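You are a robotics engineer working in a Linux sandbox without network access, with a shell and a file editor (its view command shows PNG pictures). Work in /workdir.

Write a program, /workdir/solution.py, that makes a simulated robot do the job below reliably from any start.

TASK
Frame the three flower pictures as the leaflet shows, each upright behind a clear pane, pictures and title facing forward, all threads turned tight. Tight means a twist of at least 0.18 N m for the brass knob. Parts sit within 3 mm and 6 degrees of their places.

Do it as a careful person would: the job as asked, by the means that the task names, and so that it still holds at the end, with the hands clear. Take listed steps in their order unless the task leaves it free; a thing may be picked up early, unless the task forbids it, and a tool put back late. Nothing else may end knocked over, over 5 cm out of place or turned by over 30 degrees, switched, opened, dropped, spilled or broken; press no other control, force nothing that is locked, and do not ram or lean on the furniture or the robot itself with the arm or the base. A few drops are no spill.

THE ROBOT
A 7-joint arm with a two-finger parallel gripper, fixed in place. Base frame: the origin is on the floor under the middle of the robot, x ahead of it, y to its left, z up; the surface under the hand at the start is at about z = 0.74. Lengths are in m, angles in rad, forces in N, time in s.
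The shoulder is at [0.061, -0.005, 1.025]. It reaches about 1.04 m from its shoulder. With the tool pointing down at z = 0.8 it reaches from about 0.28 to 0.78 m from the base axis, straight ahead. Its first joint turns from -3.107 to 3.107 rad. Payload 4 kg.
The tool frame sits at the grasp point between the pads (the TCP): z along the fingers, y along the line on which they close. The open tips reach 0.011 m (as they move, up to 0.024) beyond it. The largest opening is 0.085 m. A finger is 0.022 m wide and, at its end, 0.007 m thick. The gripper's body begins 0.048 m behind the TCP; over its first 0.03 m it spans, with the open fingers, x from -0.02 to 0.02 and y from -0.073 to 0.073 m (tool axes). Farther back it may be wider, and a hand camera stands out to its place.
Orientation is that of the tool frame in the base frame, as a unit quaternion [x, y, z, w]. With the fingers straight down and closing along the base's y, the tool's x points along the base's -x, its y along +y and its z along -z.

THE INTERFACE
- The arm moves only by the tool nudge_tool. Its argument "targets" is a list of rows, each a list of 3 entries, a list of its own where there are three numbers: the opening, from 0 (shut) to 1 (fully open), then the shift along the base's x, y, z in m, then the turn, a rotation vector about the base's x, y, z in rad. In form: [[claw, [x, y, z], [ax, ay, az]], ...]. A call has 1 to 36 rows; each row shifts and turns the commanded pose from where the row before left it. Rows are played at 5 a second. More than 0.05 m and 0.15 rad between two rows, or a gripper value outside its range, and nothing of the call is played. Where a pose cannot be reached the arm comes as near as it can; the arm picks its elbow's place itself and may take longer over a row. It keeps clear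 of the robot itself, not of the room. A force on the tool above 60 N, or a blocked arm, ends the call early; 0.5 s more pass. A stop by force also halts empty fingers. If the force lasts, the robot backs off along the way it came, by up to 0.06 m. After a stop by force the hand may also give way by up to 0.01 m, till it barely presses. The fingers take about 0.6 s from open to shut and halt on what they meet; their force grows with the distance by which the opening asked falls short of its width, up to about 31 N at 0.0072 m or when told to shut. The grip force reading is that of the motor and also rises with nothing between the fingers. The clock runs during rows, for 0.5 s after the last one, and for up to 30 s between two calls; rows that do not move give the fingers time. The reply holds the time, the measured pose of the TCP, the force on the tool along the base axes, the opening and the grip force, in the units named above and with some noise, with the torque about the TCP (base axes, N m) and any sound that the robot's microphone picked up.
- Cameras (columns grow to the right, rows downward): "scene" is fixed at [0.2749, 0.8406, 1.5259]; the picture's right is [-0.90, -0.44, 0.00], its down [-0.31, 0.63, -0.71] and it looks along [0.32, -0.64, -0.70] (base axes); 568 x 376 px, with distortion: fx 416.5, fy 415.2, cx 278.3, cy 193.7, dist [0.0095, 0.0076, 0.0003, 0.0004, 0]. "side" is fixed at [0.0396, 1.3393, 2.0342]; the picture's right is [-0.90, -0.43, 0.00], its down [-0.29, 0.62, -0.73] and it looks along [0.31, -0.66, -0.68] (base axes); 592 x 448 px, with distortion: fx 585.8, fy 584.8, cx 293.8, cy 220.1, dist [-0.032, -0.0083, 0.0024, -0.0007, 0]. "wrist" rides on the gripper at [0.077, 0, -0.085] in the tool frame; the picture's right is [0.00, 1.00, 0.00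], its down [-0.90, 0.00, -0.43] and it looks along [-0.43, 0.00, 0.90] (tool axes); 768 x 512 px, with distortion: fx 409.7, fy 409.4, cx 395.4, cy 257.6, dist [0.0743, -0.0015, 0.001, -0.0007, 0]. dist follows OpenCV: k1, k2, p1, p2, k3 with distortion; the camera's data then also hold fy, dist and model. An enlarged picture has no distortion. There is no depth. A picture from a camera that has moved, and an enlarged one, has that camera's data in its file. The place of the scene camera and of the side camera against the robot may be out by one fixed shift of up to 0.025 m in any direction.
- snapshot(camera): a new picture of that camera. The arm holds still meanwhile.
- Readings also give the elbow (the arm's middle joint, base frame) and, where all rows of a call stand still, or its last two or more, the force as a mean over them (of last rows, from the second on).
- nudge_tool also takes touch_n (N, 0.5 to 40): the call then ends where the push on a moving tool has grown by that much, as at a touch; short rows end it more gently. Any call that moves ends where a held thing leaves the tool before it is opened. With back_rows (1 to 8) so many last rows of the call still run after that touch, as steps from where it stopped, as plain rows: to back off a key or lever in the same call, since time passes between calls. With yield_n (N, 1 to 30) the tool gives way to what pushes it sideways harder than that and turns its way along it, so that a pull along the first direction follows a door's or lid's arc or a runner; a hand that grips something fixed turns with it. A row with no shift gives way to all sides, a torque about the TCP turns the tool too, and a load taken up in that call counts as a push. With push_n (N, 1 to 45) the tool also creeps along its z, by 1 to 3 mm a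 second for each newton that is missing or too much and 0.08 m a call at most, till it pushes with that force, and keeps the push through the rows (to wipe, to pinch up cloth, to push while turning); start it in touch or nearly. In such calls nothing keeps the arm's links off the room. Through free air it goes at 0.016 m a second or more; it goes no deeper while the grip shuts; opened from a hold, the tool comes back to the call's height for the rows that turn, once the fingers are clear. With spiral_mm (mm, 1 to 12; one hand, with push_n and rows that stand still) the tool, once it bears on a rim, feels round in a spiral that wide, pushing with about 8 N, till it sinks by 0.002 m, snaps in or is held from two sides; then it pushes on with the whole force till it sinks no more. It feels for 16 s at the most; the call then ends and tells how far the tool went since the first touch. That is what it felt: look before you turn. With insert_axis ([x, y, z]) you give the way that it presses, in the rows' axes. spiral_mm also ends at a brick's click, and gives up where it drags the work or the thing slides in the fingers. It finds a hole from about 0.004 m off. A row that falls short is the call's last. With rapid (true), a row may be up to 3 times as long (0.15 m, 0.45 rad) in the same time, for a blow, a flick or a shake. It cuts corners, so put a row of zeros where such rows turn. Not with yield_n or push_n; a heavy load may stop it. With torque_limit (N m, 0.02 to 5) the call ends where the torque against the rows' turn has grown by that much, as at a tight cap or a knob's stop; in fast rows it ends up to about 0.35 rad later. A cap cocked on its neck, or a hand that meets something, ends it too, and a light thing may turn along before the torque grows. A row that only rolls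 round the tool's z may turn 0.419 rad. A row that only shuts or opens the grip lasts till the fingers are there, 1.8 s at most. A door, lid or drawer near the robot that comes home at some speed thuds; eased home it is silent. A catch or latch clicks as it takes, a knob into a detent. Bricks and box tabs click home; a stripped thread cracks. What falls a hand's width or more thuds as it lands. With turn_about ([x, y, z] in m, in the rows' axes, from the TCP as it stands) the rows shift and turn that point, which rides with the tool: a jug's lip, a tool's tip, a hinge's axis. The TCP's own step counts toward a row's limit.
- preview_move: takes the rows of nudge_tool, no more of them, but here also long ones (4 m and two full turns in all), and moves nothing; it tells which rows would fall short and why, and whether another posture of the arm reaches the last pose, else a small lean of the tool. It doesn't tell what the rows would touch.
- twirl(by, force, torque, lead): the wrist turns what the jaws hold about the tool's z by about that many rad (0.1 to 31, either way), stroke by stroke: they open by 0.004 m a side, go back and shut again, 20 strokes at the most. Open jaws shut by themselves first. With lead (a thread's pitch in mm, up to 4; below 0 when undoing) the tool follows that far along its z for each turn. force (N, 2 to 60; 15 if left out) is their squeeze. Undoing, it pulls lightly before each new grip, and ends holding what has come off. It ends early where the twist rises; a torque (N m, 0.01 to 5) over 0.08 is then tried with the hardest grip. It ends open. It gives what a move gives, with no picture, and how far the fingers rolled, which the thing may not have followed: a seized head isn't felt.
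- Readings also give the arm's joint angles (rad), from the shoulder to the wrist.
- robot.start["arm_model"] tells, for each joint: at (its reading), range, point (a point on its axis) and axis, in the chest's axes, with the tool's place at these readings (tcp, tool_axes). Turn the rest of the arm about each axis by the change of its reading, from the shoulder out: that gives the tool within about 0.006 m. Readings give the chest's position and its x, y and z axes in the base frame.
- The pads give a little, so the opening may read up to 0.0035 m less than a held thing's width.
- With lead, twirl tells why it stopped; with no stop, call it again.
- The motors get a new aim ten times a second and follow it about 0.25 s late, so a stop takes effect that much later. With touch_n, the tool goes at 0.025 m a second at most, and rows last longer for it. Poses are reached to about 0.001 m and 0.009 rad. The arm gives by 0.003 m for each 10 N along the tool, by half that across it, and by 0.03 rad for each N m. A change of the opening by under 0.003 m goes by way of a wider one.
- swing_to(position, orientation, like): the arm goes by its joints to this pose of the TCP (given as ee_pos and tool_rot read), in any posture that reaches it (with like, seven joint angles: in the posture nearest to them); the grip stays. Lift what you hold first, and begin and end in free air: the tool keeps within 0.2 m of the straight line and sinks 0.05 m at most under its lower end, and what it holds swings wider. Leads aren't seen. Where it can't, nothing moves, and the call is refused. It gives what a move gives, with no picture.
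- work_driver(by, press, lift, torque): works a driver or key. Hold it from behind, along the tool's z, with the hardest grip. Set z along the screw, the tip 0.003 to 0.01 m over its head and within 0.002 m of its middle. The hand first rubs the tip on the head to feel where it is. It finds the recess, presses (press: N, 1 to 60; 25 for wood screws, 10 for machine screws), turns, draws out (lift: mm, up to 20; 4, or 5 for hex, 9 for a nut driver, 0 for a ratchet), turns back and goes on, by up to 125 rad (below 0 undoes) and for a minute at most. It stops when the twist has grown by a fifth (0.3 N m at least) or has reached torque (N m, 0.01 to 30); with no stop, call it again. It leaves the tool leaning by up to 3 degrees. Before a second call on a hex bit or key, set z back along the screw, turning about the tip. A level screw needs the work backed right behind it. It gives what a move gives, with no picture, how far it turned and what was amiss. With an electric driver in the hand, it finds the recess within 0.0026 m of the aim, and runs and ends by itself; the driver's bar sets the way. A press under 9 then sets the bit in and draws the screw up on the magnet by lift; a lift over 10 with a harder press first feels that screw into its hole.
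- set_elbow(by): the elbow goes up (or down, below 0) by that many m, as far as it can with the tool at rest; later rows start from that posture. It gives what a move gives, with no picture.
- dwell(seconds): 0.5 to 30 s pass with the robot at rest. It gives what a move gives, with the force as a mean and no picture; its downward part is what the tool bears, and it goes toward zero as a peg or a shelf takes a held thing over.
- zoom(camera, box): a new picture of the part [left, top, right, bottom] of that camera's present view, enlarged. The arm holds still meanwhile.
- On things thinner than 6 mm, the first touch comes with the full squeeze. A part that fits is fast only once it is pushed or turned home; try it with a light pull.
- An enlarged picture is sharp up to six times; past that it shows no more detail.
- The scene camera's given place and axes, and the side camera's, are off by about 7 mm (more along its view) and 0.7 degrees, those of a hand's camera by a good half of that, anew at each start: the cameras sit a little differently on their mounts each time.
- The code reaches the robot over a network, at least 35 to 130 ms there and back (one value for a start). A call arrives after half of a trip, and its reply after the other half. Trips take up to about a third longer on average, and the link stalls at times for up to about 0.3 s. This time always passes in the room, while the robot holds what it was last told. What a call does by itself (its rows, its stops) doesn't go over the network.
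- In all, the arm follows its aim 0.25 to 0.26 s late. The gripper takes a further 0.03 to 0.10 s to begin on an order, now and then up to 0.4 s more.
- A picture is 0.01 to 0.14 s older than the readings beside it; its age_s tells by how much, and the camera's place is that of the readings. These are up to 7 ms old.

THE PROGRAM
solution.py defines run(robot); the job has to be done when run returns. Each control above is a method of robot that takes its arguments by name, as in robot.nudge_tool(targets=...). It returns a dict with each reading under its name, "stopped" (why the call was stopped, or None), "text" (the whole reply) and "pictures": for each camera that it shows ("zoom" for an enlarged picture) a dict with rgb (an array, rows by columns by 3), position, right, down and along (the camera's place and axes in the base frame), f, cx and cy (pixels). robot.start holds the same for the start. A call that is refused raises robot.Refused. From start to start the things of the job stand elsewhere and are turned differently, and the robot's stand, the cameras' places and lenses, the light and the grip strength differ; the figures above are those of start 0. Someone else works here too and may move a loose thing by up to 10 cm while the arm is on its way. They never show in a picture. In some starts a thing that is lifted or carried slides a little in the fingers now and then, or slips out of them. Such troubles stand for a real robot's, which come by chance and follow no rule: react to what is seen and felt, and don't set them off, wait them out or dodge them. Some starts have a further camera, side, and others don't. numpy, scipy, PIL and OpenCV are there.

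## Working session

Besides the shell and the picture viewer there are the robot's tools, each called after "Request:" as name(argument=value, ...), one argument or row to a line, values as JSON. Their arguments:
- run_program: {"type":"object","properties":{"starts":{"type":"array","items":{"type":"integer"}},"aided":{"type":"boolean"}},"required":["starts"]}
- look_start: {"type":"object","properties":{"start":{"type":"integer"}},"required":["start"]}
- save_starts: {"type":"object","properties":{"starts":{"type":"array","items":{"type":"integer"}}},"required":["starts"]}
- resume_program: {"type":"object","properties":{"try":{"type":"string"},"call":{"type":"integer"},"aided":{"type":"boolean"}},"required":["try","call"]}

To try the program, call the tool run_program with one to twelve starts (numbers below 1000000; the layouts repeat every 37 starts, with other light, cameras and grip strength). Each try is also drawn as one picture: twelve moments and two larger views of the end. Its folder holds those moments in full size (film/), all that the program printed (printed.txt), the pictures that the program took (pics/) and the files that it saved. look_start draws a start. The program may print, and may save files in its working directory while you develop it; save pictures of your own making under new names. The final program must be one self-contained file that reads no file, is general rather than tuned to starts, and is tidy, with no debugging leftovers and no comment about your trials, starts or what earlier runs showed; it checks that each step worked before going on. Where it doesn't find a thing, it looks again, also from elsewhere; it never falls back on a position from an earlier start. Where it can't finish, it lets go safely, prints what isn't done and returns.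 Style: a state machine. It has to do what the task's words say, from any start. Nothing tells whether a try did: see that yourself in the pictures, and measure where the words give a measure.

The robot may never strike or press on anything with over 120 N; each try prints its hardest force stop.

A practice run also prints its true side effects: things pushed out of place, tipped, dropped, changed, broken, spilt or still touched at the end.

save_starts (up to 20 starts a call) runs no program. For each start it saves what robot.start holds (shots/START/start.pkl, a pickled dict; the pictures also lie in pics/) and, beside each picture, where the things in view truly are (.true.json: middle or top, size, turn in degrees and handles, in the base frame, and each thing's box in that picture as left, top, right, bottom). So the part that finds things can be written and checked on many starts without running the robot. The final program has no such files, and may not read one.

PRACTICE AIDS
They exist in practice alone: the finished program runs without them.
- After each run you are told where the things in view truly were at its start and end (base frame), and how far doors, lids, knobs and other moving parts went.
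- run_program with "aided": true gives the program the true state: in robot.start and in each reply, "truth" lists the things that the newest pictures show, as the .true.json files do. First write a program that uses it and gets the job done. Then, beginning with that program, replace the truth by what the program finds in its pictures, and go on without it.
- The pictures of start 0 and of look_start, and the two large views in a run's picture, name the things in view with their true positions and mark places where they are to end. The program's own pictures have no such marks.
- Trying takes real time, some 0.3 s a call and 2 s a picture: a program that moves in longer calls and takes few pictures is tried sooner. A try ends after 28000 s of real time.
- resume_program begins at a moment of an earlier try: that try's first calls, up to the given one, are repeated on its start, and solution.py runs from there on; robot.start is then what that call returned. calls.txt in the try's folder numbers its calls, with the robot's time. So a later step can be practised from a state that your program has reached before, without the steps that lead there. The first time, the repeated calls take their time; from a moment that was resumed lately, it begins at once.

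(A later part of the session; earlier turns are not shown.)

```bash
cd /workdir; cut -c1-200 runs/014_start5/notes.txt | head -210
```

```text
#0 t0 == locate real 0
#1 t0 locate 0.521 0.518 0.204 [ 0.16   0.006 -0.005]
#2 t0 locate 0.604 0.835 0.200 [ 0.16   0.    -0.005]
#2 t0 == survey real 25
#17 t33 survey 0.872 [-2.695 -4.498  3.28  -0.333 -4.023  0.487] [ 4.795  0.484 -0.104]
#27 t58 == search real 89
#27 t58 standing title plate [0.95]
#27 t58 standing pane [0.9, 0.85, 0.7, 0.69, 0.66, 0.46]
#27 t58 fronts [(0.97, 'rose'), (0.97, 'popp'), (0.67, 'fern'), (0.34, 'fern'), (0.22, 'rose'), (0.21, 'rose'), (0.18, 'fern')]
#27 t58 found top rail 0.730 [-0.105 -0.     0.007]
#27 t58 found post 0.820 [-0.153 -0.26   0.014]
#27 t58 found post 0.880 [-0.154 -0.315  0.014]
#27 t58 found post 0.830 [-0.153 -0.205  0.014]
#27 t58 weak post 0.380 [-0.153 -0.37   0.014]
#27 t58 found knob 0.750 [-0.198  0.011  0.015]
#27 t58 weak knob 0.640 [-0.015 -0.217  0.015]
#27 t58 not found: post, fern picture, pane, knob
#33 t88 == search real 135
#33 t88 standing pane [0.85, 0.7, 0.69, 0.68]
#33 t88 fronts [(0.96, 'fern'), (0.7, 'fern'), (0.27, 'popp'), (0.21, 'rose'), (0.18, 'fern'), (0.16, 'popp'), (0.13, 'rose')]
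#33 t88 found post 0.870 [-0.153 -0.37   0.014]
#33 t88 found knob 0.700 [-0.015 -0.217  0.015]
#33 t88 board err [-0.2 0.6 -1.4 | 0 0 1]
#33 t88 == choose real 144
#33 t88 plan post [-0.153 -0.37   0.014] to [0.    0.144 0.077] tilt 65 cost 0.923 fall 0.000
#36 t106 seen 0.819 [1.5 -0.5 0.0 | -0 -0 -3]
#40 t111 at grasp False [-0.8 0.4 -0.4 | -5 1 -2] [0.6, 0.9, 0.7]
#41 t112 gripped 0.022 42.200 [-0.5 0.6 -0.0 | -6 1 -4] [0.5, -0.1, 0.4]
#42 t113 == carry real 169
#43 t113 PREVIEW would fall short: row 13, 14 (row 13: joint 7 at its end (1 is at the shoulder); short by 0.026 m and 0.14 rad; another posture of the arm reaches the last pose)
#47 t124 held 0.802 [-0.8 -0.1 -0.2 | 1 -3 2] end [-0.8 0.3 -0.6 | 2 3 -0] 0.022
#49 t126 over [  0.6   0.1 142.5] [-2. -4.  5.] [-0.3, 0.0, -1.3] [0.01, -0.01, -0.02] 
#50 t128 entry True [  0.7  -0.2 130.9] [-4. -6.  6.] [0.8, -0.8, 0.1] [-0.07, -0.14, -0.01] 
#52 t135 seat True [ 0.4 -0.2 -0.5] [-2.  1.  5.] [3.5, -1.5, 5.0] [-0.18, 0.14, -0.01] 
#55 t138 put 0.597 [0.3 0.1 -0.4 | -1 1 5] foot 0.826 [0.5 -0.5 0.0 | -0 -0 1] 0.001
#55 t138 == choose real 221
#55 t138 plan post [-0.154 -0.315  0.014] to [0.    0.048 0.077] tilt 65 cost 0.980 fall 0.000
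#58 t149 seen 0.857 [2.3 -0.5 0.0 | -0 -0 -8]
#62 t154 at grasp False [-0.1 0.2 0.3 | -8 1 -4] [0.6, 0.3, 0.2]
#63 t155 gripped 0.022 41.900 [-0.1 0.2 0.4 | -8 1 -4] [-0.4, 0.1, -0.4]
#64 t156 == carry real 244
#67 t167 ELBOW [0.1583, 0.3301, 1.267] [1.304, 0.948, 1.093, 1.855, -3.03, 0.237, 2.133] [0.6993, 0.2741, 0.9675] time: 167.1 | ee_pos: [0.6993, 0.2741, 0.9675] | tool_rot: [0.842, 0.001, 0.539, -0.00
#68 t167 held 0.739 [-0.4 -0.1 -0.6 | 1 -2 2] end [-0.9 0.3 -0.2 | 2 2 -0] 0.022
#68 t167 held? 0.782 [0.1 -0.1 -1.4 | 1 3 3] end [-0.9 0.4 0.7 | 3 -3 -0]
#70 t171 over [ 0.1  0.5 74.5] [ 1. -4.  2.] [0.6, 0.4, -0.9] [0.0, 0.02, 0.01] 
#71 t173 entry True [ 0.7 -1.2 62.3] [ 2. -8.  3.] [2.2, 0.4, -0.1] [-0.01, -0.19, 0.03] 
#73 t178 seat True [ 0.5  0.3 -0.3] [ 4. -1. -1.] [5.0, 0.2, 4.0] [-0.02, -0.25, -0.02] 
#76 t181 put 0.848 [0.8 0.5 -0.8 | 2 -2 -2] foot 0.848 [0.1 -0.2 0.0 | -0 -0 1] 0.000
#76 t181 == choose real 296
#76 t181 plan post [-0.153 -0.26   0.014] to [-0.    -0.048  0.077] tilt 65 cost 1.052 fall 0.000
#80 t193 seen 0.749 [1.7 -0.6 0.0 | -0 -0 -3]
#84 t198 at grasp False [0.8 0.6 -0.0 | 4 -5 -6] [0.1, -0.4, -0.2]
#85 t199 gripped 0.022 41.700 [0.7 0.6 -0.2 | 6 -5 -6] [-0.1, 0.0, 0.3]
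#86 t200 == carry real 317
#90 t212 ELBOW [0.2076, 0.2683, 1.3149] [1.093, 0.805, 0.97, 2.021, -3.051, 0.459, 2.361] [0.6997, 0.1773, 0.967] time: 211.6 | ee_pos: [0.6997, 0.1773, 0.967] | tool_rot: [0.845, -0.001, 0.535, -0.00
#91 t212 held 0.862 [-0.4 -0.1 -0.4 | -0 -1 1] end [-0.7 0.1 -0.2 | 0 1 -0] 0.022
#93 t214 over [ 0.6  0.4 75.4] [ 4.  0. -1.] [0.4, 0.1, -0.3] [-0.01, 0.01, 0.01] 
#94 t216 entry True [ 0.1 -0.3 61.2] [2. 0. 0.] [1.3, 0.8, -0.3] [0.05, -0.07, 0.04] 
#96 t221 seat True [ 0.4 -0.4  0.1] [-0. -3. -1.] [1.5, -0.1, -0.4] [-0.07, -0.12, -0.01] stopped in row 8: the force on the tool changed by as much a
#99 t224 put 0.828 [0.5 -0.5 -0.5 | -1 -2 1] foot 0.857 [0.1 -0.3 -0.0 | -0 -0 1] 0.000
#99 t224 == choose real 366
#99 t224 plan post [-0.153 -0.205  0.014] to [ 0.    -0.144  0.077] tilt 65 cost 0.341 fall 0.000
#102 t230 seen 0.683 [-1.3 -0.0 -0.0 | 0 -0 2]
#106 t235 at grasp False [0.1 -0.3 1.1 | -1 -5 6] [0.1, 0.6, -0.3]
#107 t236 gripped 0.022 41.700 [-0.1 0.0 -0.1 | -1 -5 6] [0.3, -0.3, 1.9]
#108 t237 == carry real 384
#111 t242 held 0.884 [-0.7 -0.0 -0.3 | -0 1 -0] end [-0.6 0.0 -0.5 | -0 -1 -0] 0.022
#113 t244 over [ -0.1   0.2 142.6] [ 0. -2.  6.] [0.0, -0.7, -0.5] [0.0, 0.05, 0.01] 
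#114 t246 entry True [  0.8  -0.8 129.5] [ 1. -2.  4.] [0.3, -0.3, -1.1] [0.04, 0.03, -0.01] 
#116 t254 seat True [0.7 0.2 0.6] [ 1. -2.  4.] [0.7, 0.1, 1.4] [-0.03, 0.02, 0.01] stopped in row 7: the force on the tool changed by as much a
#119 t257 put 0.616 [0.6 0.1 0.0 | 0 0 5] foot 0.813 [0.0 0.2 -0.0 | -0 -0 2] 0.000
#119 t257 == choose real 424
#119 t257 plan fern picture [-0.07   0.34   0.056] to [0.006 0.096 0.076] tilt 60 cost 0.384 fall 0.048
#122 t262 seen 0.501 [0.2 -0.1 0.1 | -0 0 -6]
#122 t262 SETBACK in approach the fern picture is not where it was
#122 t262 == recover real 431
#123 t262 == choose real 432
#123 t262 == search real 432
#123 t262 standing pane [0.71]
#123 t262 fronts [(0.95, 'fern'), (0.6, 'fern'), (0.0, 'rose'), (0.0, 'popp'), (0.0, 'fern'), (0.0, 'rose'), (0.0, 'popp')]
#123 t262 == choose real 432
#123 t262 plan fern picture [-0.07   0.34   0.056] to [0.006 0.096 0.076] tilt 60 cost 1.584 fall 0.048
#126 t264 seen 0.749 [-0.1 -0.0 0.0 | 0 0 0]
#130 t269 at grasp False [-0.6 -0.3 0.4 | 0 2 -1] [-0.1, -1.2, -0.6]
#131 t271 gripped 0.081 41.700 [0.1 -0.4 -0.2 | 0 2 -1] [0.3, 0.6, -0.2]
#132 t272 == carry real 446
#135 t275 held 0.974 [0.4 -0.0 0.5 | 0 -3 -0] end [0.3 0.0 0.1 | -0 3 1] 0.081
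#137 t277 over [ -0.4   0.1 119.2] [3. 2. 5.] [-0.4, -0.3, -1.5] [0.01, -0.01, -0.01] 
#138 t279 entry True [ -0.2   0.3 105.6] [3. 4. 5.] [-0.6, -0.1, -0.7] [0.02, -0.03, 0.02] 
#139 t282 seat True [ 0.2 -0.4 49. ] [2. 2. 3.] [0.8, -0.1, -0.1] [0.01, 0.02, -0.02] 
#142 t285 put 0.909 [0.2 0.0 0.4 | -0 1 4] foot 0.771 [-0.0 -0.1 -0.0 | -0 -0 4] 0.001
#142 t285 == choose real 473
#142 t285 plan rose picture [-0.18   0.27   0.056] to [0.006 0.    0.076] tilt 60 cost 0.224 fall 0.028
#145 t288 seen 0.454 [1.7 0.2 -0.1 | 0 -0 8]
#145 t288 SETBACK in approach the rose picture is not where it was
#145 t288 == recover real 477
#146 t289 == choose real 478
#146 t289 == search real 478
#146 t289 standing pane [0.62, 0.04]
#146 t289 fronts [(0.97, 'rose'), (0.28, 'popp'), (0.15, 'popp'), (0.04, 'popp'), (0.0, 'fern'), (0.0, 'fern'), (0.0, 'rose')]
#146 t289 == choose real 479
#146 t289 plan rose picture [-0.18   0.27   0.056] to [0.006 0.    0.076] tilt 20 cost 0.392 fall 0.024
#149 t292 seen 0.743 [-0.3 0.0 -0.0 | 0 0 0]
#153 t297 at grasp False [-0.6 0.5 0.4 | 1 0 6] [-0.2, 0.6, -0.1]
#154 t298 gripped 0.081 41.200 [-0.4 0.4 -0.4 | 1 0 6] [-0.3, -0.7, -0.5]
#155 t300 == carry real 492
#158 t303 held 0.920 [-0.6 0.1 0.9 | -0 9 -1] end [0.6 -0.1 -1.0 | -0 -9 1] 0.081
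#160 t305 over [  0.3   0.2 119. ] [-2.  3.  1.] [-0.8, 0.3, -0.4] [0.01, 0.0, -0.01] 
#161 t307 entry True [  0.3   0.3 106. ] [-2.  3.  1.] [0.6, -1.1, -0.7] [0.02, -0.02, 0.03] 
#162 t311 seat True [ 0.1  0.2 24.3] [-2.  3.  1.] [-1.4, 0.4, 0.8] [-0.01, 0.07, -0.02] 
#165 t314 put 1.000 [-0.4 0.0 0.7 | -0 -5 -2] foot 0.901 [-0.3 0.3 0.0 | -0 -0 2] 0.001
#165 t314 == choose real 519
#165 t314 plan poppy picture [0.04  0.26  0.056] to [ 0.006 -0.096  0.076] tilt 60 cost 0.384 fall 0.048
#168 t318 seen 0.806 [0.4 0.0 0.0 | -0 0 -3]
#172 t323 at grasp False [-0.2 0.3 1.0 | 4 -0 -3] [0.2, 0.3, 0.1]
#173 t325 gripped 0.081 41.700 [0.2 0.1 0.5 | 3 -0 -6] [-0.1, 0.2, 0.3]
#174 t326 == carry real 535
#177 t329 held 0.883 [-2.3 0.2 2.9 | -2 -7 0] end [0.7 -0.2 -3.4 | -1 7 -2] 0.081
#179 t332 over [  0.1  -0.  118.9] [8. 2. 1.] [-0.1, -0.3, -1.0] [0.01, -0.03, -0.02] 
#180 t334 entry True [  0.3  -0.7 105.9] [8. 2. 1.] [-0.2, -0.2, -0.4] [-0.01, 0.01, 0.0] 
#181 t337 seat True [-0.3  0.7 48.9] [ 7.  2. -2.] [-0.3, 0.1, 0.0] [0.0, 0.0, -0.04] 
#184 t339 put 0.985 [0.2 -0.0 0.2 | 0 -2 -6] foot 0.702 [0.1 -0.7 0.0 | 0 0 -10] 0.002
#184 t339 == check_foot real 560
#190 t344 check foot 0.829 [0.4 -0.1 0.0 | -0 -0 2]
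#190 t344 == choose real 568
#190 t344 plan pane [ 0.015 -0.29   0.056] to [-0.006  0.096  0.076] tilt 25 cost 0.552 fall 0.044
#193 t350 seen 0.552 [-0.6 0.1 0.0 | -0 -0 0]
#197 t355 at grasp False [-0.1 -0.1 -0.0 | 6 1 0] [-0.2, -0.1, -0.3]
#198 t357 gripped 0.081 41.100 [-0.3 -0.4 -0.4 | 4 1 8] [0.2, 0.8, 0.1]
#199 t358 == carry real 585
#202 t362 held 0.952 [-0.6 0.3 0.5 | -1 2 -3] end [-0.1 -0.5 -0.7 | -2 -2 2] 0.081
#204 t364 over [  0.8   0.4 118.5] [-5.  2. -0.] [0.5, -0.6, 0.5] [-0.01, -0.02, -0.02] 
#205 t366 over [ -0.4  -0.1 117.8] [-5.  2. -0.] [0.3, 0.3, -1.0] [-0.01, -0.01, 0.01] 
#206 t367 entry True [ -0.5  -0.4 105.1] [-5.  4. -0.] [-0.8, 1.1, -1.7] [0.03, 0.02, -0.02] 
#207 t370 seat True [-0.  -0.5 44.7] [-7.  4. -1.] [-0.1, 0.8, -0.4] [-0.02, 0.01, -0.03] 
#210 t373 put 0.920 [-0.6 0.0 0.3 | -0 -6 -6] foot 0.916 [-0.8 0.4 0.0 | 0 0 -1] 0.001
#210 t373 == choose real 611
#210 t373 plan pane [ 0.07  -0.29   0.056] to [-0.006 -0.     0.076] tilt 25 cost 0.392 fall 0.024
#213 t379 seen 0.653 [-1.0 -0.1 0.0 | -0 -0 1]
#217 t384 at grasp False [-0.0 1.1 -0.2 | 9 -2 0] [0.3, -0.8, -0.6]
#218 t386 gripped 0.081 41.500 [-0.1 0.8 -0.1 | 5 0 -3] [-0.2, 0.4, -0.7]
#219 t387 == carry real 628
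#222 t390 held 0.953 [0.2 -0.2 0.6 | 0 1 2] end [0.5 0.3 -0.5 | 1 -1 -2] 0.081
#224 t392 over [  0.1  -0.  120.3] [ 2.  3. -5.] [0.2, 0.2, -0.1] [-0.01, 0.01, 0.02] 
#225 t394 entry False [  0.4   0.8 113.4] [ 6.  3. -4.] [0.0, -0.4, 0.1] [0.0, 0.01, -0.02] stopped in row 7: the force on the tool changed by as much a
#225 t394 seat False [  0.4   0.8 113.4] [ 6.  3. -4.] [0.0, -0.4, 0.1] [0.0, 0.01, -0.02] stopped in row 7: the force on the tool changed by as much a
#227 t396 held 0.953 [0.3 -0.2 0.5 | 0 0 2] end [0.5 0.3 -0.3 | 1 -0 -2] 0.081
#229 t398 over [ -0.3   0.5 119.2] [-2. -1.  4.] [-0.3, -0.1, -0.7] [0.01, 0.01, -0.02] 
#230 t400 entry False [ -0.1   0.4 113.8] [-2. -1.  4.] [-0.1, 0.3, 0.8] [0.0, 0.04, 0.02] stopped in row 6: the force on the tool changed by as much a
#230 t400 seat False [ -0.1   0.4 113.8] [-2. -1.  4.] [-0.1, 0.3, 0.8] [0.0, 0.04, 0.02] stopped in row 6: the force on the tool changed by as much a
#232 t401 held 0.923 [0.3 -0.2 0.5 | 0 0 2] end [0.5 0.3 -0.4 | 1 -0 -2] 0.081
#234 t403 over [  0.2  -0.2 119.1] [-2. -1. -4.] [0.2, -0.2, 0.6] [0.01, 0.01, -0.01] 
#235 t405 entry True [  1.   -0.  105.1] [-2. -1. -4.] [-0.8, 0.3, 0.3] [0.02, 0.04, -0.03] 
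#236 t409 seat True [-0.3  0.1 23.9] [-2. -5. -2.] [0.4, 0.1, 0.5] [-0.08, -0.14, 0.05] 
#239 t411 put 0.920 [-1.0 0.0 0.2 | -0 -8 -6] foot 0.887 [-0.6 0.6 -0.0 | 0 0 -1] 0.001
#239 t411 == check_foot real 672
#245 t417 check foot 0.854 [-0.1 0.3 0.0 | 0 0 -1]
#245 t417 == choose real 681
#245 t417 plan pane [-0.04  -0.29   0.056] to [-0.006 -0.096  0.076] tilt 20 cost 0.552 fall 0.044
#248 t422 seen 0.949 [-0.5 -0.1 -0.0 | -0 0 2]
#252 t427 at grasp False [0.0 0.5 -0.3 | -3 -3 2] [0.4, 0.2, -0.5]
#253 t428 gripped 0.081 41.800 [0.1 0.3 -0.6 | -3 -3 2] [-0.9, 0.2, 0.8]
#254 t430 == carry real 698
#257 t432 held 0.905 [-0.5 0.0 -0.1 | 1 3 -1] end [-0.2 0.0 -0.1 | 1 -3 1] 0.081
#259 t434 over [  1.   -0.3 118.1] [-1.  1.  1.] [0.0, 0.1, -0.2] [-0.03, 0.01, 0.03] 
#260 t435 over [  0.    0.2 118.2] [-1.  1.  1.] [0.6, 0.0, -0.5] [0.01, -0.01, 0.03] 
#261 t437 entry True [ -0.4   0.3 106. ] [-1.  1.  1.] [0.0, 0.2, -0.4] [-0.01, -0.02, -0.04] 
#262 t440 seat True [-0.7  0.4 43.3] [-1.  1.  1.] [0.5, 0.1, -1.0] [0.02, -0.02, -0.01] 
#265 t443 put 1.000 [-1.0 0.0 0.8 | -0 -4 -1] foot 0.835 [-0.8 0.4 0.0 | -0 -0 0] 0.001
#265 t443 == choose real 725
#265 t443 plan top rail [-0.105 -0.     0.007] to [-0.125 -0.026  0.007] tilt -15 cost 1.900 fall 0.000
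#266 t443 PREVIEW would fall short: row 9, 10, 11, 12, 13, 14 (row 9: joint 7 at its end (1 is at the shoulder); short by 0.007 m and 0.052 rad; another posture of the arm reaches the last pose)
#270 t461 seen 0.909 [-0.7 -1.7 -0.1 | -0 0 0]
#274 t466 at grasp False [0.1 0.0 0.0 | -0 1 -3] [-0.5, 0.4, 0.0]
#275 t467 gripped 0.032 41.400 [0.1 0.1 -0.4 | -2 -0 -2] [0.3, 0.1, 0.3]
#276 t468 == carry real 753
#279 t470 held 0.982 [-0.0 -0.0 -0.1 | 0 -4 1] end [-0.0 -0.0 0.1 | -4 -0 -1] 0.032
#281 t472 over [-0.4 -0.9  5.4] [1. 0. 2.] [0.7, 0.8, -1.9] [-0.03, -0.01, -0.03] 
#282 t473 over [-0.1  0.4  4. ] [1. 0. 2.] [0.3, -0.5, -1.4] [0.02, 0.02, 0.01] 
#283 t474 seat True [ 0.6  0.9 -0.5] [-0. -1.  2.] [0.0, -0.6, 0.4] [-0.02, 0.0, 0.0] stopped in row 5: the force on the tool changed by as much a
#286 t477 put 0.815 [0.2 -0.4 -1.1 | -2 0 -2] foot 0.764 [-0.3 -1.2 -0.0 | 0 0 -3] 0.001
#286 t477 == choose real 768
#286 t477 plan top rail [-0.125 -0.026  0.007] to [0.    0.    0.141] tilt 55 cost 0.400 fall 0.000
#289 t483 ELBOW [0.3508, -0.2835, 1.1318] [-0.75, 1.326, -1.044, 1.454, -3.056, -0.867, -1.438] [0.5909, 0.1204, 0.8152] time: 483.1 | ee_pos: [0.5909, 0.1204, 0.8152] | tool_rot: [0.629, 0.626, 0.326
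#290 t483 seen 0.723 [0.5 3.0 -0.0 | 0 -0 -4]
#294 t488 at grasp False [-0.5 0.1 -0.3 | 1 -3 3] [0.5, 0.2, -0.3]
#295 t489 gripped 0.032 41.300 [-0.4 -0.0 -0.5 | 1 -3 3] [0.1, 0.2, 0.0]
#296 t491 == carry real 785
#299 t495 ELBOW [0.4268, -0.1599, 1.157] [-0.394, 1.264, -1.143, 0.85, -3.035, -1.225, -1.702] [0.7148, 0.205, 0.9535] time: 494.8 | ee_pos: [0.7148, 0.205, 0.9535] | tool_rot: [0.626, 0.629, 0.324, -
#300 t495 held 0.693 [0.3 -0.1 1.6 | 2 7 -1] end [-0.1 1.6 -0.6 | 7 0 2] 0.032
#300 t495 held? 0.740 [-1.8 -0.2 7.0 | 2 17 -1] end [-0.3 5.0 -5.3 | 17 0 3]
#302 t499 over [ 0.5  0.7 28.8] [2. 3. 4.] [-0.4, -0.4, -1.5] [-0.02, 0.01, 0.0] 
#303 t500 over [-0.3 -0.  27.7] [0. 4. 4.] [-0.2, -0.3, -1.2] [-0.03, 0.04, 0.02] 
#304 t501 entry True [-0.  -0.4 15.6] [-2.  5. -0.] [-0.6, 0.1, -1.1] [-0.09, 0.02, -0.2] 
#306 t504 seat True [0.2 0.  7.7] [-2.  4.  1.] [-0.2, 0.7, 0.2] [-0.06, 0.01, -0.08] stopped in row 5: the force on the tool changed by as much a
#309 t506 put 0.756 [0.6 -0.6 1.0 | -4 -0 2] foot 0.938 [-0.9 0.3 0.0 | -0 -0 1] 0.001
#309 t506 == choose real 816
#309 t506 plan knob [-0.198  0.011  0.015] to [0.    0.144 0.163] tilt 20 cost 1.500 fall 0.000
#312 t510 seen 0.882 [-0.4 -0.4 -0.0 | -0 -0 -0]
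#316 t515 at grasp False [-0.4 -0.6 -0.1 | 2 -2 2] [-0.5, 0.0, -0.6]
#317 t516 gripped 0.026 42.100 [-0.3 -0.5 -0.4 | 2 -2 2] [0.4, -0.9, 0.1]
#318 t518 == carry real 831
#319 t518 PREVIEW would fall short: row 6, 7, 8, 9 (row 6: joint 5, 7 at its end (1 is at the shoulder); short by 0.043 m and 0.052 rad; another posture of the arm reaches the last pose)
#321 t520 SETBACK in carry the arm did not swing round (it found no way there; nothing moved)
#322 t520 == recover real 837
#322 t520 == park real 837
#323 t522 == carry real 839
#326 t525 held 0.855 [-0.1 -0.0 0.3 | -0 3 -0] end [-0.0 0.0 -0.3 | 1 -2 0] 0.026
#328 t527 over [0.3 0.5 5.1] [ 0. -3.  0.] [-0.3, 0.2, -0.8] [-0.04, -0.02, -0.01] 
#329 t529 seat True [-0.3 -0.3  0.2] [ 0. -3.  0.] [0.0, 0.6, 0.7] [0.01, -0.01, -0.03] stopped in row 6: the force on the tool changed by as much a
```

View /workdir/runs/014_start5/film.png

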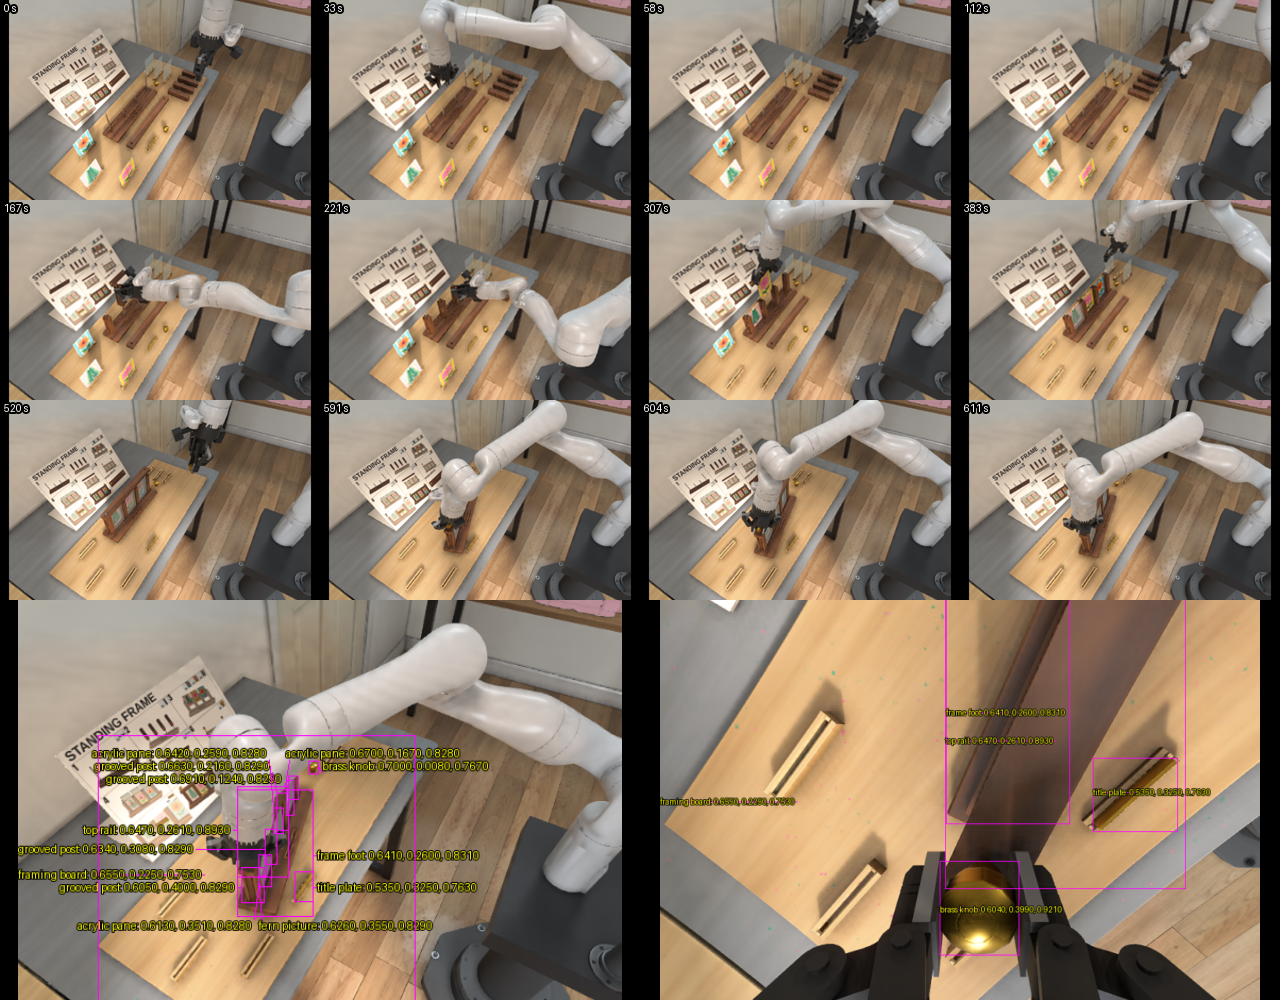

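```bash
cd /workdir && cut -c1-260 runs/014_start5/notes.txt | tail -n +211; echo; cut -c1-220 runs/014_start1/notes.txt | grep -n -A200 'plan rose' | head -70
```

```text
#332 t532 put 0.878 [-0.2 0.2 -0.6 | -0 -0 -0] foot 0.942 [0.6 -0.0 0.0 | 0 0 -0] 0.001
#332 t532 == choose real 857
#332 t532 plan knob [-0.194 -0.06   0.015] to [0.    0.144 0.163] tilt 20 cost 1.783 fall 0.000
#335 t534 seen 0.896 [-0.7 0.0 -0.0 | -0 -0 -0]
#339 t539 at grasp False [-0.2 0.6 0.7 | 3 -3 -4] [0.0, 0.1, 0.4]
#340 t540 gripped 0.026 41.500 [-1.0 0.1 0.4 | 3 -3 -4] [-0.8, 0.1, 0.7]
#341 t542 == carry real 870
#342 t542 PREVIEW would fall short: row 10, 11, 12, 13, 14, 15, 16 (row 10: joint 5, 7 at its end (1 is at the shoulder); short by 0.013 m and 0.052 rad; another posture of the arm reaches the last pose)
#346 t555 held 0.811 [-0.4 -0.1 -0.4 | -0 2 -0] end [-0.5 0.1 0.3 | -0 -2 0] 0.026
#348 t557 over [-0.1  0.5 14.8] [-2. -3. -5.] [-1.0, 0.7, -0.6] [-0.02, -0.01, 0.02] 
#349 t560 knob True [ 0.1 -0.5  5.8] [-4. -3. -5.] [0.9, 0.1, 1.1] [-0.04, -0.01, -0.01] stopped in row 8: the force on the tool changed by as much a
#349 t560 == start_thread real 896
#351 t568    down 4.573 4.568 5.113 [ 0.387 -1.629  1.516] [2.8, 3.0, -0.2] [0.02, 0.03, 0.03] 0.028 10.300 None
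#352 t570 pull False [ 6.9 -5.5  6.5] [-583.    6. 1608.] [2.1, 2.0, -2.7] [0.04, 0.07, 0.05] 
#354 t572 SETBACK in start_thread the arm did not get there (out of reach)
#355 t572 == recover real 921
#355 t572 == park real 921
#356 t574 == carry real 925
#357 t574 PREVIEW would fall short: row 9, 10 (row 9: joint 5, 7 at its end (1 is at the shoulder); short by 0.008 m and 0.052 rad; another posture of the arm reaches the last pose)
#359 t581 SETBACK in carry the arm did not get there (stopped in row 30: the force on the tool passed its limit at 66 N (the readings are from after the stop); the commanded pose is now the measured one)
#360 t581 == recover real 954
#360 t581 == park real 954
#361 t582 == carry real 959
#363 t585 SETBACK in carry the arm did not get there (stopped in row 10: the force on the tool passed its limit at 70 N (the readings are from after the stop); the commanded pose is now the measured one)
#364 t585 == recover real 970
#364 t585 == park real 970
#365 t587 == carry real 976
#367 t588 SETBACK in carry the arm did not get there (stopped in row 4: the force on the tool passed its limit at 66 N (the readings are from after the stop); the commanded pose is now the measured one)
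#368 t588 == recover real 982
#368 t588 == park real 982
#369 t590 == carry real 987
#371 t591 SETBACK in carry the arm did not get there (stopped in row 5: the force on the tool passed its limit at 94 N (the readings are from after the stop); the commanded pose is now the measured one)
#372 t591 == recover real 994
#372 t591 == park real 994
#373 t593 == carry real 998
#374 t593 PREVIEW would fall short: row 15, 16, 17, 18, 19, 20, 21 (row 15: joint 7 at its end (1 is at the shoulder); short by 0.006 m and 0.087 rad; another posture of the arm reaches the last pose)
#376 t598 SETBACK in carry the arm did not get there (stopped in row 21: the force on the tool passed its limit at 64 N (the readings are from after the stop); the commanded pose is now the measured one)
#377 t598 == recover real 1012
#377 t598 == park real 1012
#378 t600 == carry real 1018
#379 t600 PREVIEW would fall short: row 24, 25 (row 24: joint 5, 7 at its end (1 is at the shoulder); short by 0.006 m and 0.122 rad; another posture of the arm reaches the last pose)
#381 t604 SETBACK in carry the arm did not get there (stopped in row 18: the force on the tool passed its limit at 64 N (the readings are from after the stop); the commanded pose is now the measured one)
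#382 t604 == recover real 1039
#382 t604 == park real 1039
#383 t606 == carry real 1049
#385 t608 SETBACK in carry the arm did not get there (stopped in row 5: the force on the tool passed its limit at 67 N (the readings are from after the stop); the commanded pose is now the measured one)
#386 t608 == recover real 1061
#386 t608 == park real 1061
#387 t609 == carry real 1067
#389 t611 SETBACK in carry the arm did not get there (stopped in row 5: the force on the tool passed its limit at 90 N (the readings are from after the stop); the commanded pose is now the measured one)
#390 t611 == give_up real 1077
```

```bash
cd /workdir && grep -E 'SETBACK|plan|PREVIEW|ELBOW|SOUND|seen|entry False|held\?|weak|not found' runs/014_start16/notes.txt | cut -c1-170; echo; grep -E 'SETBACK|plan|PREVIEW|ELBOW|SOUND|seen|entry False|held\?|weak|not found' runs/014_start1/notes.txt | cut -c1-170 | head -30
```

```text
#20 t48 ELBOW [-0.188, 0.2227, 1.2813] [2.431, 0.901, 0.813, 2.293, -1.47, -0.581, 0.059] [0.225, 0.438, 0.9105] time: 47.9 | ee_pos: [0.225, 0.438, 0.9105] | tool_rot: [
#27 t55 weak post 0.380 [-0.152 -0.206  0.014]
#27 t55 weak post 0.610 [-0.152 -0.376  0.011]
#27 t55 weak post 0.210 [-0.152 -0.206  0.011]
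#27 t55 not found: post, fern picture, pane
#33 t81 plan post [-0.153 -0.371  0.014] to [0.    0.144 0.077] tilt 75 cost 1.100 fall 0.000
#36 t98 seen 0.716 [-1.6 0.9 0.0 | -0 0 2]
#45 t114 held? 0.821 [-2.4 -0.2 -0.5 | -0 -71 0] end [-6.6 0.2 -2.1 | 0 71 -0]
#53 t130 plan post [-0.153 -0.205  0.014] to [0.    0.048 0.077] tilt 75 cost 1.100 fall 0.000
#56 t144 seen 0.893 [-0.7 0.1 0.0 | 0 0 2]
#75 t170 plan post [-0.152 -0.316  0.014] to [-0.143 -0.165  0.057] tilt 90 cost 1.700 fall 0.000
#78 t182 seen 0.824 [-1.7 1.1 0.0 | 0 0 1]
#87 t198 ELBOW [0.2369, 0.3473, 1.1785] [1.11, 1.197, -0.12, 2.037, -1.946, -1.642, -0.127] [0.4094, 0.121, 0.8685] time: 198.1 | ee_pos: [0.4094, 0.121, 0.8685] | tool_r
#101 t212 plan post [-0.143 -0.165  0.057] to [-0.    -0.048  0.077] tilt 0 cost 0.200 fall 0.000
#104 t219 seen 0.753 [-2.5 -0.7 -0.0 | -0 0 4]
#111 t227 PREVIEW would fall short: row 5, 6, 7, 8, 9 (row 5: joint 6, 7 at its end (1 is at the shoulder); short by 0.011 m and 0.052 rad; another posture of the arm rea
#113 t229 SETBACK in carry the arm did not swing round (it found no way there; nothing moved)
#124 t240 plan post [-0.143 -0.165  0.057] to [-0.    -0.048  0.077] tilt 15 cost 0.200 fall 0.000
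#127 t248 seen 0.871 [1.7 0.1 0.0 | -0 -0 2]
#145 t272 plan post [-0.152 -0.26   0.014] to [-0.143 -0.165  0.057] tilt 90 cost 1.700 fall 0.000
#148 t278 seen 0.809 [-2.1 0.6 0.0 | 0 -0 4]
#157 t293 ELBOW [0.244, 0.3476, 1.1783] [1.098, 1.197, -0.138, 2.035, -1.939, -1.656, -0.124] [0.4098, 0.1224, 0.8686] time: 292.6 | ee_pos: [0.4098, 0.1224, 0.8686] | to
#171 t307 plan post [-0.143 -0.165  0.057] to [ 0.    -0.144  0.077] tilt 5 cost 0.200 fall 0.000
#174 t312 seen 0.797 [-1.5 1.7 -0.0 | 0 -0 5]
#191 t337 plan fern picture [-0.07   0.34   0.056] to [0.007 0.096 0.076] tilt 60 cost 0.384 fall 0.048
#194 t344 seen 0.890 [0.1 0.1 0.0 | 0 0 2]
#211 t366 plan rose picture [-0.18   0.27   0.056] to [0.007 0.    0.076] tilt 60 cost 0.224 fall 0.028
#214 t369 seen 0.472 [0.6 1.0 -0.1 | 0 -0 -6]
#214 t369 SETBACK in approach the rose picture is not where it was
#215 t370 plan rose picture [-0.179  0.271  0.056] to [0.007 0.    0.076] tilt 20 cost 0.392 fall 0.024
#218 t374 seen 0.667 [-1.2 -0.8 -0.0 | -0 0 5]
#235 t397 plan poppy picture [0.04  0.261 0.056] to [ 0.007 -0.096  0.076] tilt 25 cost 0.584 fall 0.048
#238 t401 seen 0.826 [-0.7 -1.2 -0.0 | 0 -0 -0]
#254 t422 plan pane [-0.041 -0.29   0.056] to [-0.006  0.096  0.076] tilt 15 cost 0.552 fall 0.044
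#257 t431 seen 0.934 [0.0 -0.4 -0.0 | 0 0 1]
#275 t456 plan pane [ 0.015 -0.29   0.056] to [-0.006  0.     0.076] tilt 20 cost 0.392 fall 0.024
#278 t463 seen 0.659 [-0.6 0.1 0.0 | 0 -0 -1]
#294 t486 plan pane [ 0.07  -0.29   0.056] to [-0.006 -0.096  0.076] tilt 25 cost 0.552 fall 0.044
#297 t491 seen 0.919 [-0.4 0.1 -0.0 | -0 -0 -4]
#306 t503 held? 0.747 [-0.1 0.1 0.5 | -0 1 -1] end [0.2 -0.2 -0.5 | -1 -1 1]
#315 t517 SETBACK in choose there is no way to take the top rail
#315 t517 not found: top rail
#321 t527 SETBACK in choose there is no way to take the top rail
#321 t527 not found: top rail
#325 t535 PREVIEW would fall short: row 20, 21, 22, 23, 24 (row 20: joint 6, 7 at its end (1 is at the shoulder); short by 0.011 m and 0.087 rad; another posture of the a
#329 t550 SETBACK in choose there is no way to take the top rail
#329 t550 not found: top rail
#330 t550 PREVIEW would fall short: row 15, 16, 17, 18, 19, 20, 21 (row 15: joint 5, 7 at its end (1 is at the shoulder); short by 0.007 m and 0.087 rad; another posture 
#337 t576 ELBOW [0.2127, -0.1213, 1.3975] [-0.618, 0.487, -1.435, 2.065, -2.318, -0.347, 2.793] [0.4564, 0.2999, 1.0257] time: 576.2 | ee_pos: [0.4564, 0.2999, 1.0257] | 
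#338 t576 SETBACK in choose there is no way to take the top rail
#338 t576 not found: top rail
#342 t584 PREVIEW would fall short: row 20, 21, 22, 23, 24 (row 20: joint 6, 7 at its end (1 is at the shoulder); short by 0.01 m and 0.087 rad; another posture of the ar
#346 t599 SETBACK in choose there is no way to take the top rail
#346 t599 not found: top rail
#347 t599 PREVIEW would fall short: row 15, 16, 17, 18, 19, 20, 21 (row 15: joint 5, 7 at its end (1 is at the shoulder); short by 0.006 m and 0.087 rad; another posture 
#354 t625 ELBOW [0.2109, -0.1131, 1.4051] [-0.592, 0.473, -1.403, 2.056, -2.368, -0.339, 2.829] [0.4572, 0.304, 1.0256] time: 625.2 | ee_pos: [0.4572, 0.304, 1.0256] | to
#355 t625 SETBACK in choose there is no way to take the top rail
#355 t625 not found: top rail
#361 t638 weak top rail 0.610 [0.119 0.028 0.005]
#361 t638 not found: top rail
#367 t650 SETBACK in choose there is no way to take the top rail
#367 t650 not found: top rail
#371 t658 PREVIEW would fall short: row 20, 21, 22, 23, 24 (row 20: joint 6, 7 at its end (1 is at the shoulder); short by 0.011 m and 0.087 rad; another posture of the a
#375 t673 SETBACK in choose there is no way to take the top rail
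#375 t673 not found: top rail
#376 t673 PREVIEW would fall short: row 15, 16, 17, 18, 19, 20, 21 (row 15: joint 5, 7 at its end (1 is at the shoulder); short by 0.006 m and 0.087 rad; another posture 
#383 t699 ELBOW [0.2052, -0.1119, 1.4055] [-0.602, 0.466, -1.4, 2.065, -2.377, -0.321, 2.845] [0.457, 0.3017, 1.0251] time: 699.2 | ee_pos: [0.457, 0.3017, 1.0251] | tool
#384 t699 SETBACK in choose there is no way to take the top rail
#384 t699 not found: top rail
#390 t711 SETBACK in choose there is no way to take the top rail

#27 t58 weak post 0.320 [-0.152 -0.37   0.014]
#27 t58 not found: post
#33 t82 plan post [-0.153 -0.205  0.014] to [0.    0.144 0.077] tilt 75 cost 1.100 fall 0.000
#36 t92 seen 0.814 [0.1 0.1 -0.0 | -0 0 7]
#45 t105 held? 0.817 [-3.6 0.0 1.9 | -0 -61 -1] end [-3.7 -0.1 -4.0 | -1 61 0]
#55 t124 plan post [-0.153 -0.37   0.014] to [0.    0.048 0.077] tilt 75 cost 1.100 fall 0.000
#59 t138 seen 0.807 [-0.1 0.2 -0.0 | -0 -0 -4]
#68 t157 ELBOW [0.3482, 0.1537, 1.2883] [0.504, 0.888, 0.323, 2.285, -1.031, -1.093, -0.134] [0.5802, -0.1267, 0.9011] time: 156.6 | ee_pos: [0.5802, -0.1267, 0.9011] | t
#78 t169 plan post [-0.153 -0.316  0.014] to [-0.104 -0.339  0.057] tilt 90 cost 1.700 fall 0.000
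#81 t184 seen 0.824 [0.3 1.2 -0.0 | -0 -0 -0]
#88 t191 PREVIEW would fall short: row 17, 18, 19, 20, 21, 22, 23, 24 (row 17: joint 2, 7 at its end (1 is at the shoulder); short by 0.01 m and 0.105 rad; another postur
#91 t206 SETBACK in carry the arm did not get there (stopped in row 30: the held thing left the tool; the commanded pose is now the measured one)
#93 t207 not found: post
#96 t213 ELBOW [-0.337, -0.0171, 0.8838] [-3.061, 1.923, -2.323, 2.171, -2.258, -1.541, -2.672] [0.0293, -0.2607, 0.9434] time: 213.1 | ee_pos: [0.0293, -0.2607, 0.9434] 
#98 t213 PREVIEW would fall short: row 25, 26, 27, 28, 29, 30, 31, 32, 33, 34, 35 (row 25: joint 5, 7 at its end (1 is at the shoulder); short by 0.004 m and 0.017 rad; a
#102 t229 plan post [-0.153 -0.259  0.014] to [-0.149 -0.037  0.057] tilt 90 cost 1.700 fall 0.000
#105 t242 ELBOW [0.0643, -0.2357, 1.3745] [-1.51, 0.606, -0.939, 2.035, -2.475, -0.84, 2.538] [0.299, -0.2742, 0.857] time: 242.2 | ee_pos: [0.299, -0.2742, 0.857] | tool
#106 t242 seen 0.820 [-0.6 -0.5 -0.0 | -0 -0 -2]
#115 t257 held? 0.835 [-2.5 -0.1 1.6 | -0 -20 0] end [-0.4 0.1 -2.5 | 0 20 -0]
#123 t267 plan post [-0.149 -0.037  0.057] to [ 0.    -0.048  0.077] tilt 10 cost 0.200 fall 0.000
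#126 t276 seen 0.889 [-0.3 -0.2 -0.0 | -0 0 -4]
#143 t298 plan post [-0.127 -0.319  0.011] to [-0.173 -0.04   0.057] tilt 75 cost 1.800 fall 0.000
#146 t305 seen 0.858 [-0.2 0.0 0.0 | -0 -0 1]
#162 t328 plan post [-0.173 -0.04   0.057] to [-0.    -0.144  0.077] tilt 55 cost 0.000 fall 0.000
#165 t331 seen 0.809 [-0.6 -0.8 -0.0 | -0 -0 1]
#172 t338 PREVIEW would fall short: row 29, 30, 31, 32, 33, 34 (row 29: joint 6, 7 at its end (1 is at the shoulder); short by 0.003 m and 0.017 rad; another posture of t
#176 t350 held? 0.812 [-0.6 0.1 0.8 | -0 70 -0] end [0.1 7.3 -0.6 | 70 -0 -0]
#185 t368 plan fern picture [-0.07   0.34   0.056] to [0.006 0.096 0.076] tilt 60 cost 0.384 fall 0.048
#186 t368 PREVIEW would fall short: row 20, 21, 22, 23, 24, 25, 26, 27, 28, 29, 30, 31, 32, 33, 34, 35, 36 (row 20: joint 5, 7 at its end (1 is at the shoulder); short by
#190 t382 seen 0.652 [-0.3 -0.3 0.0 | -0 0 2]
```

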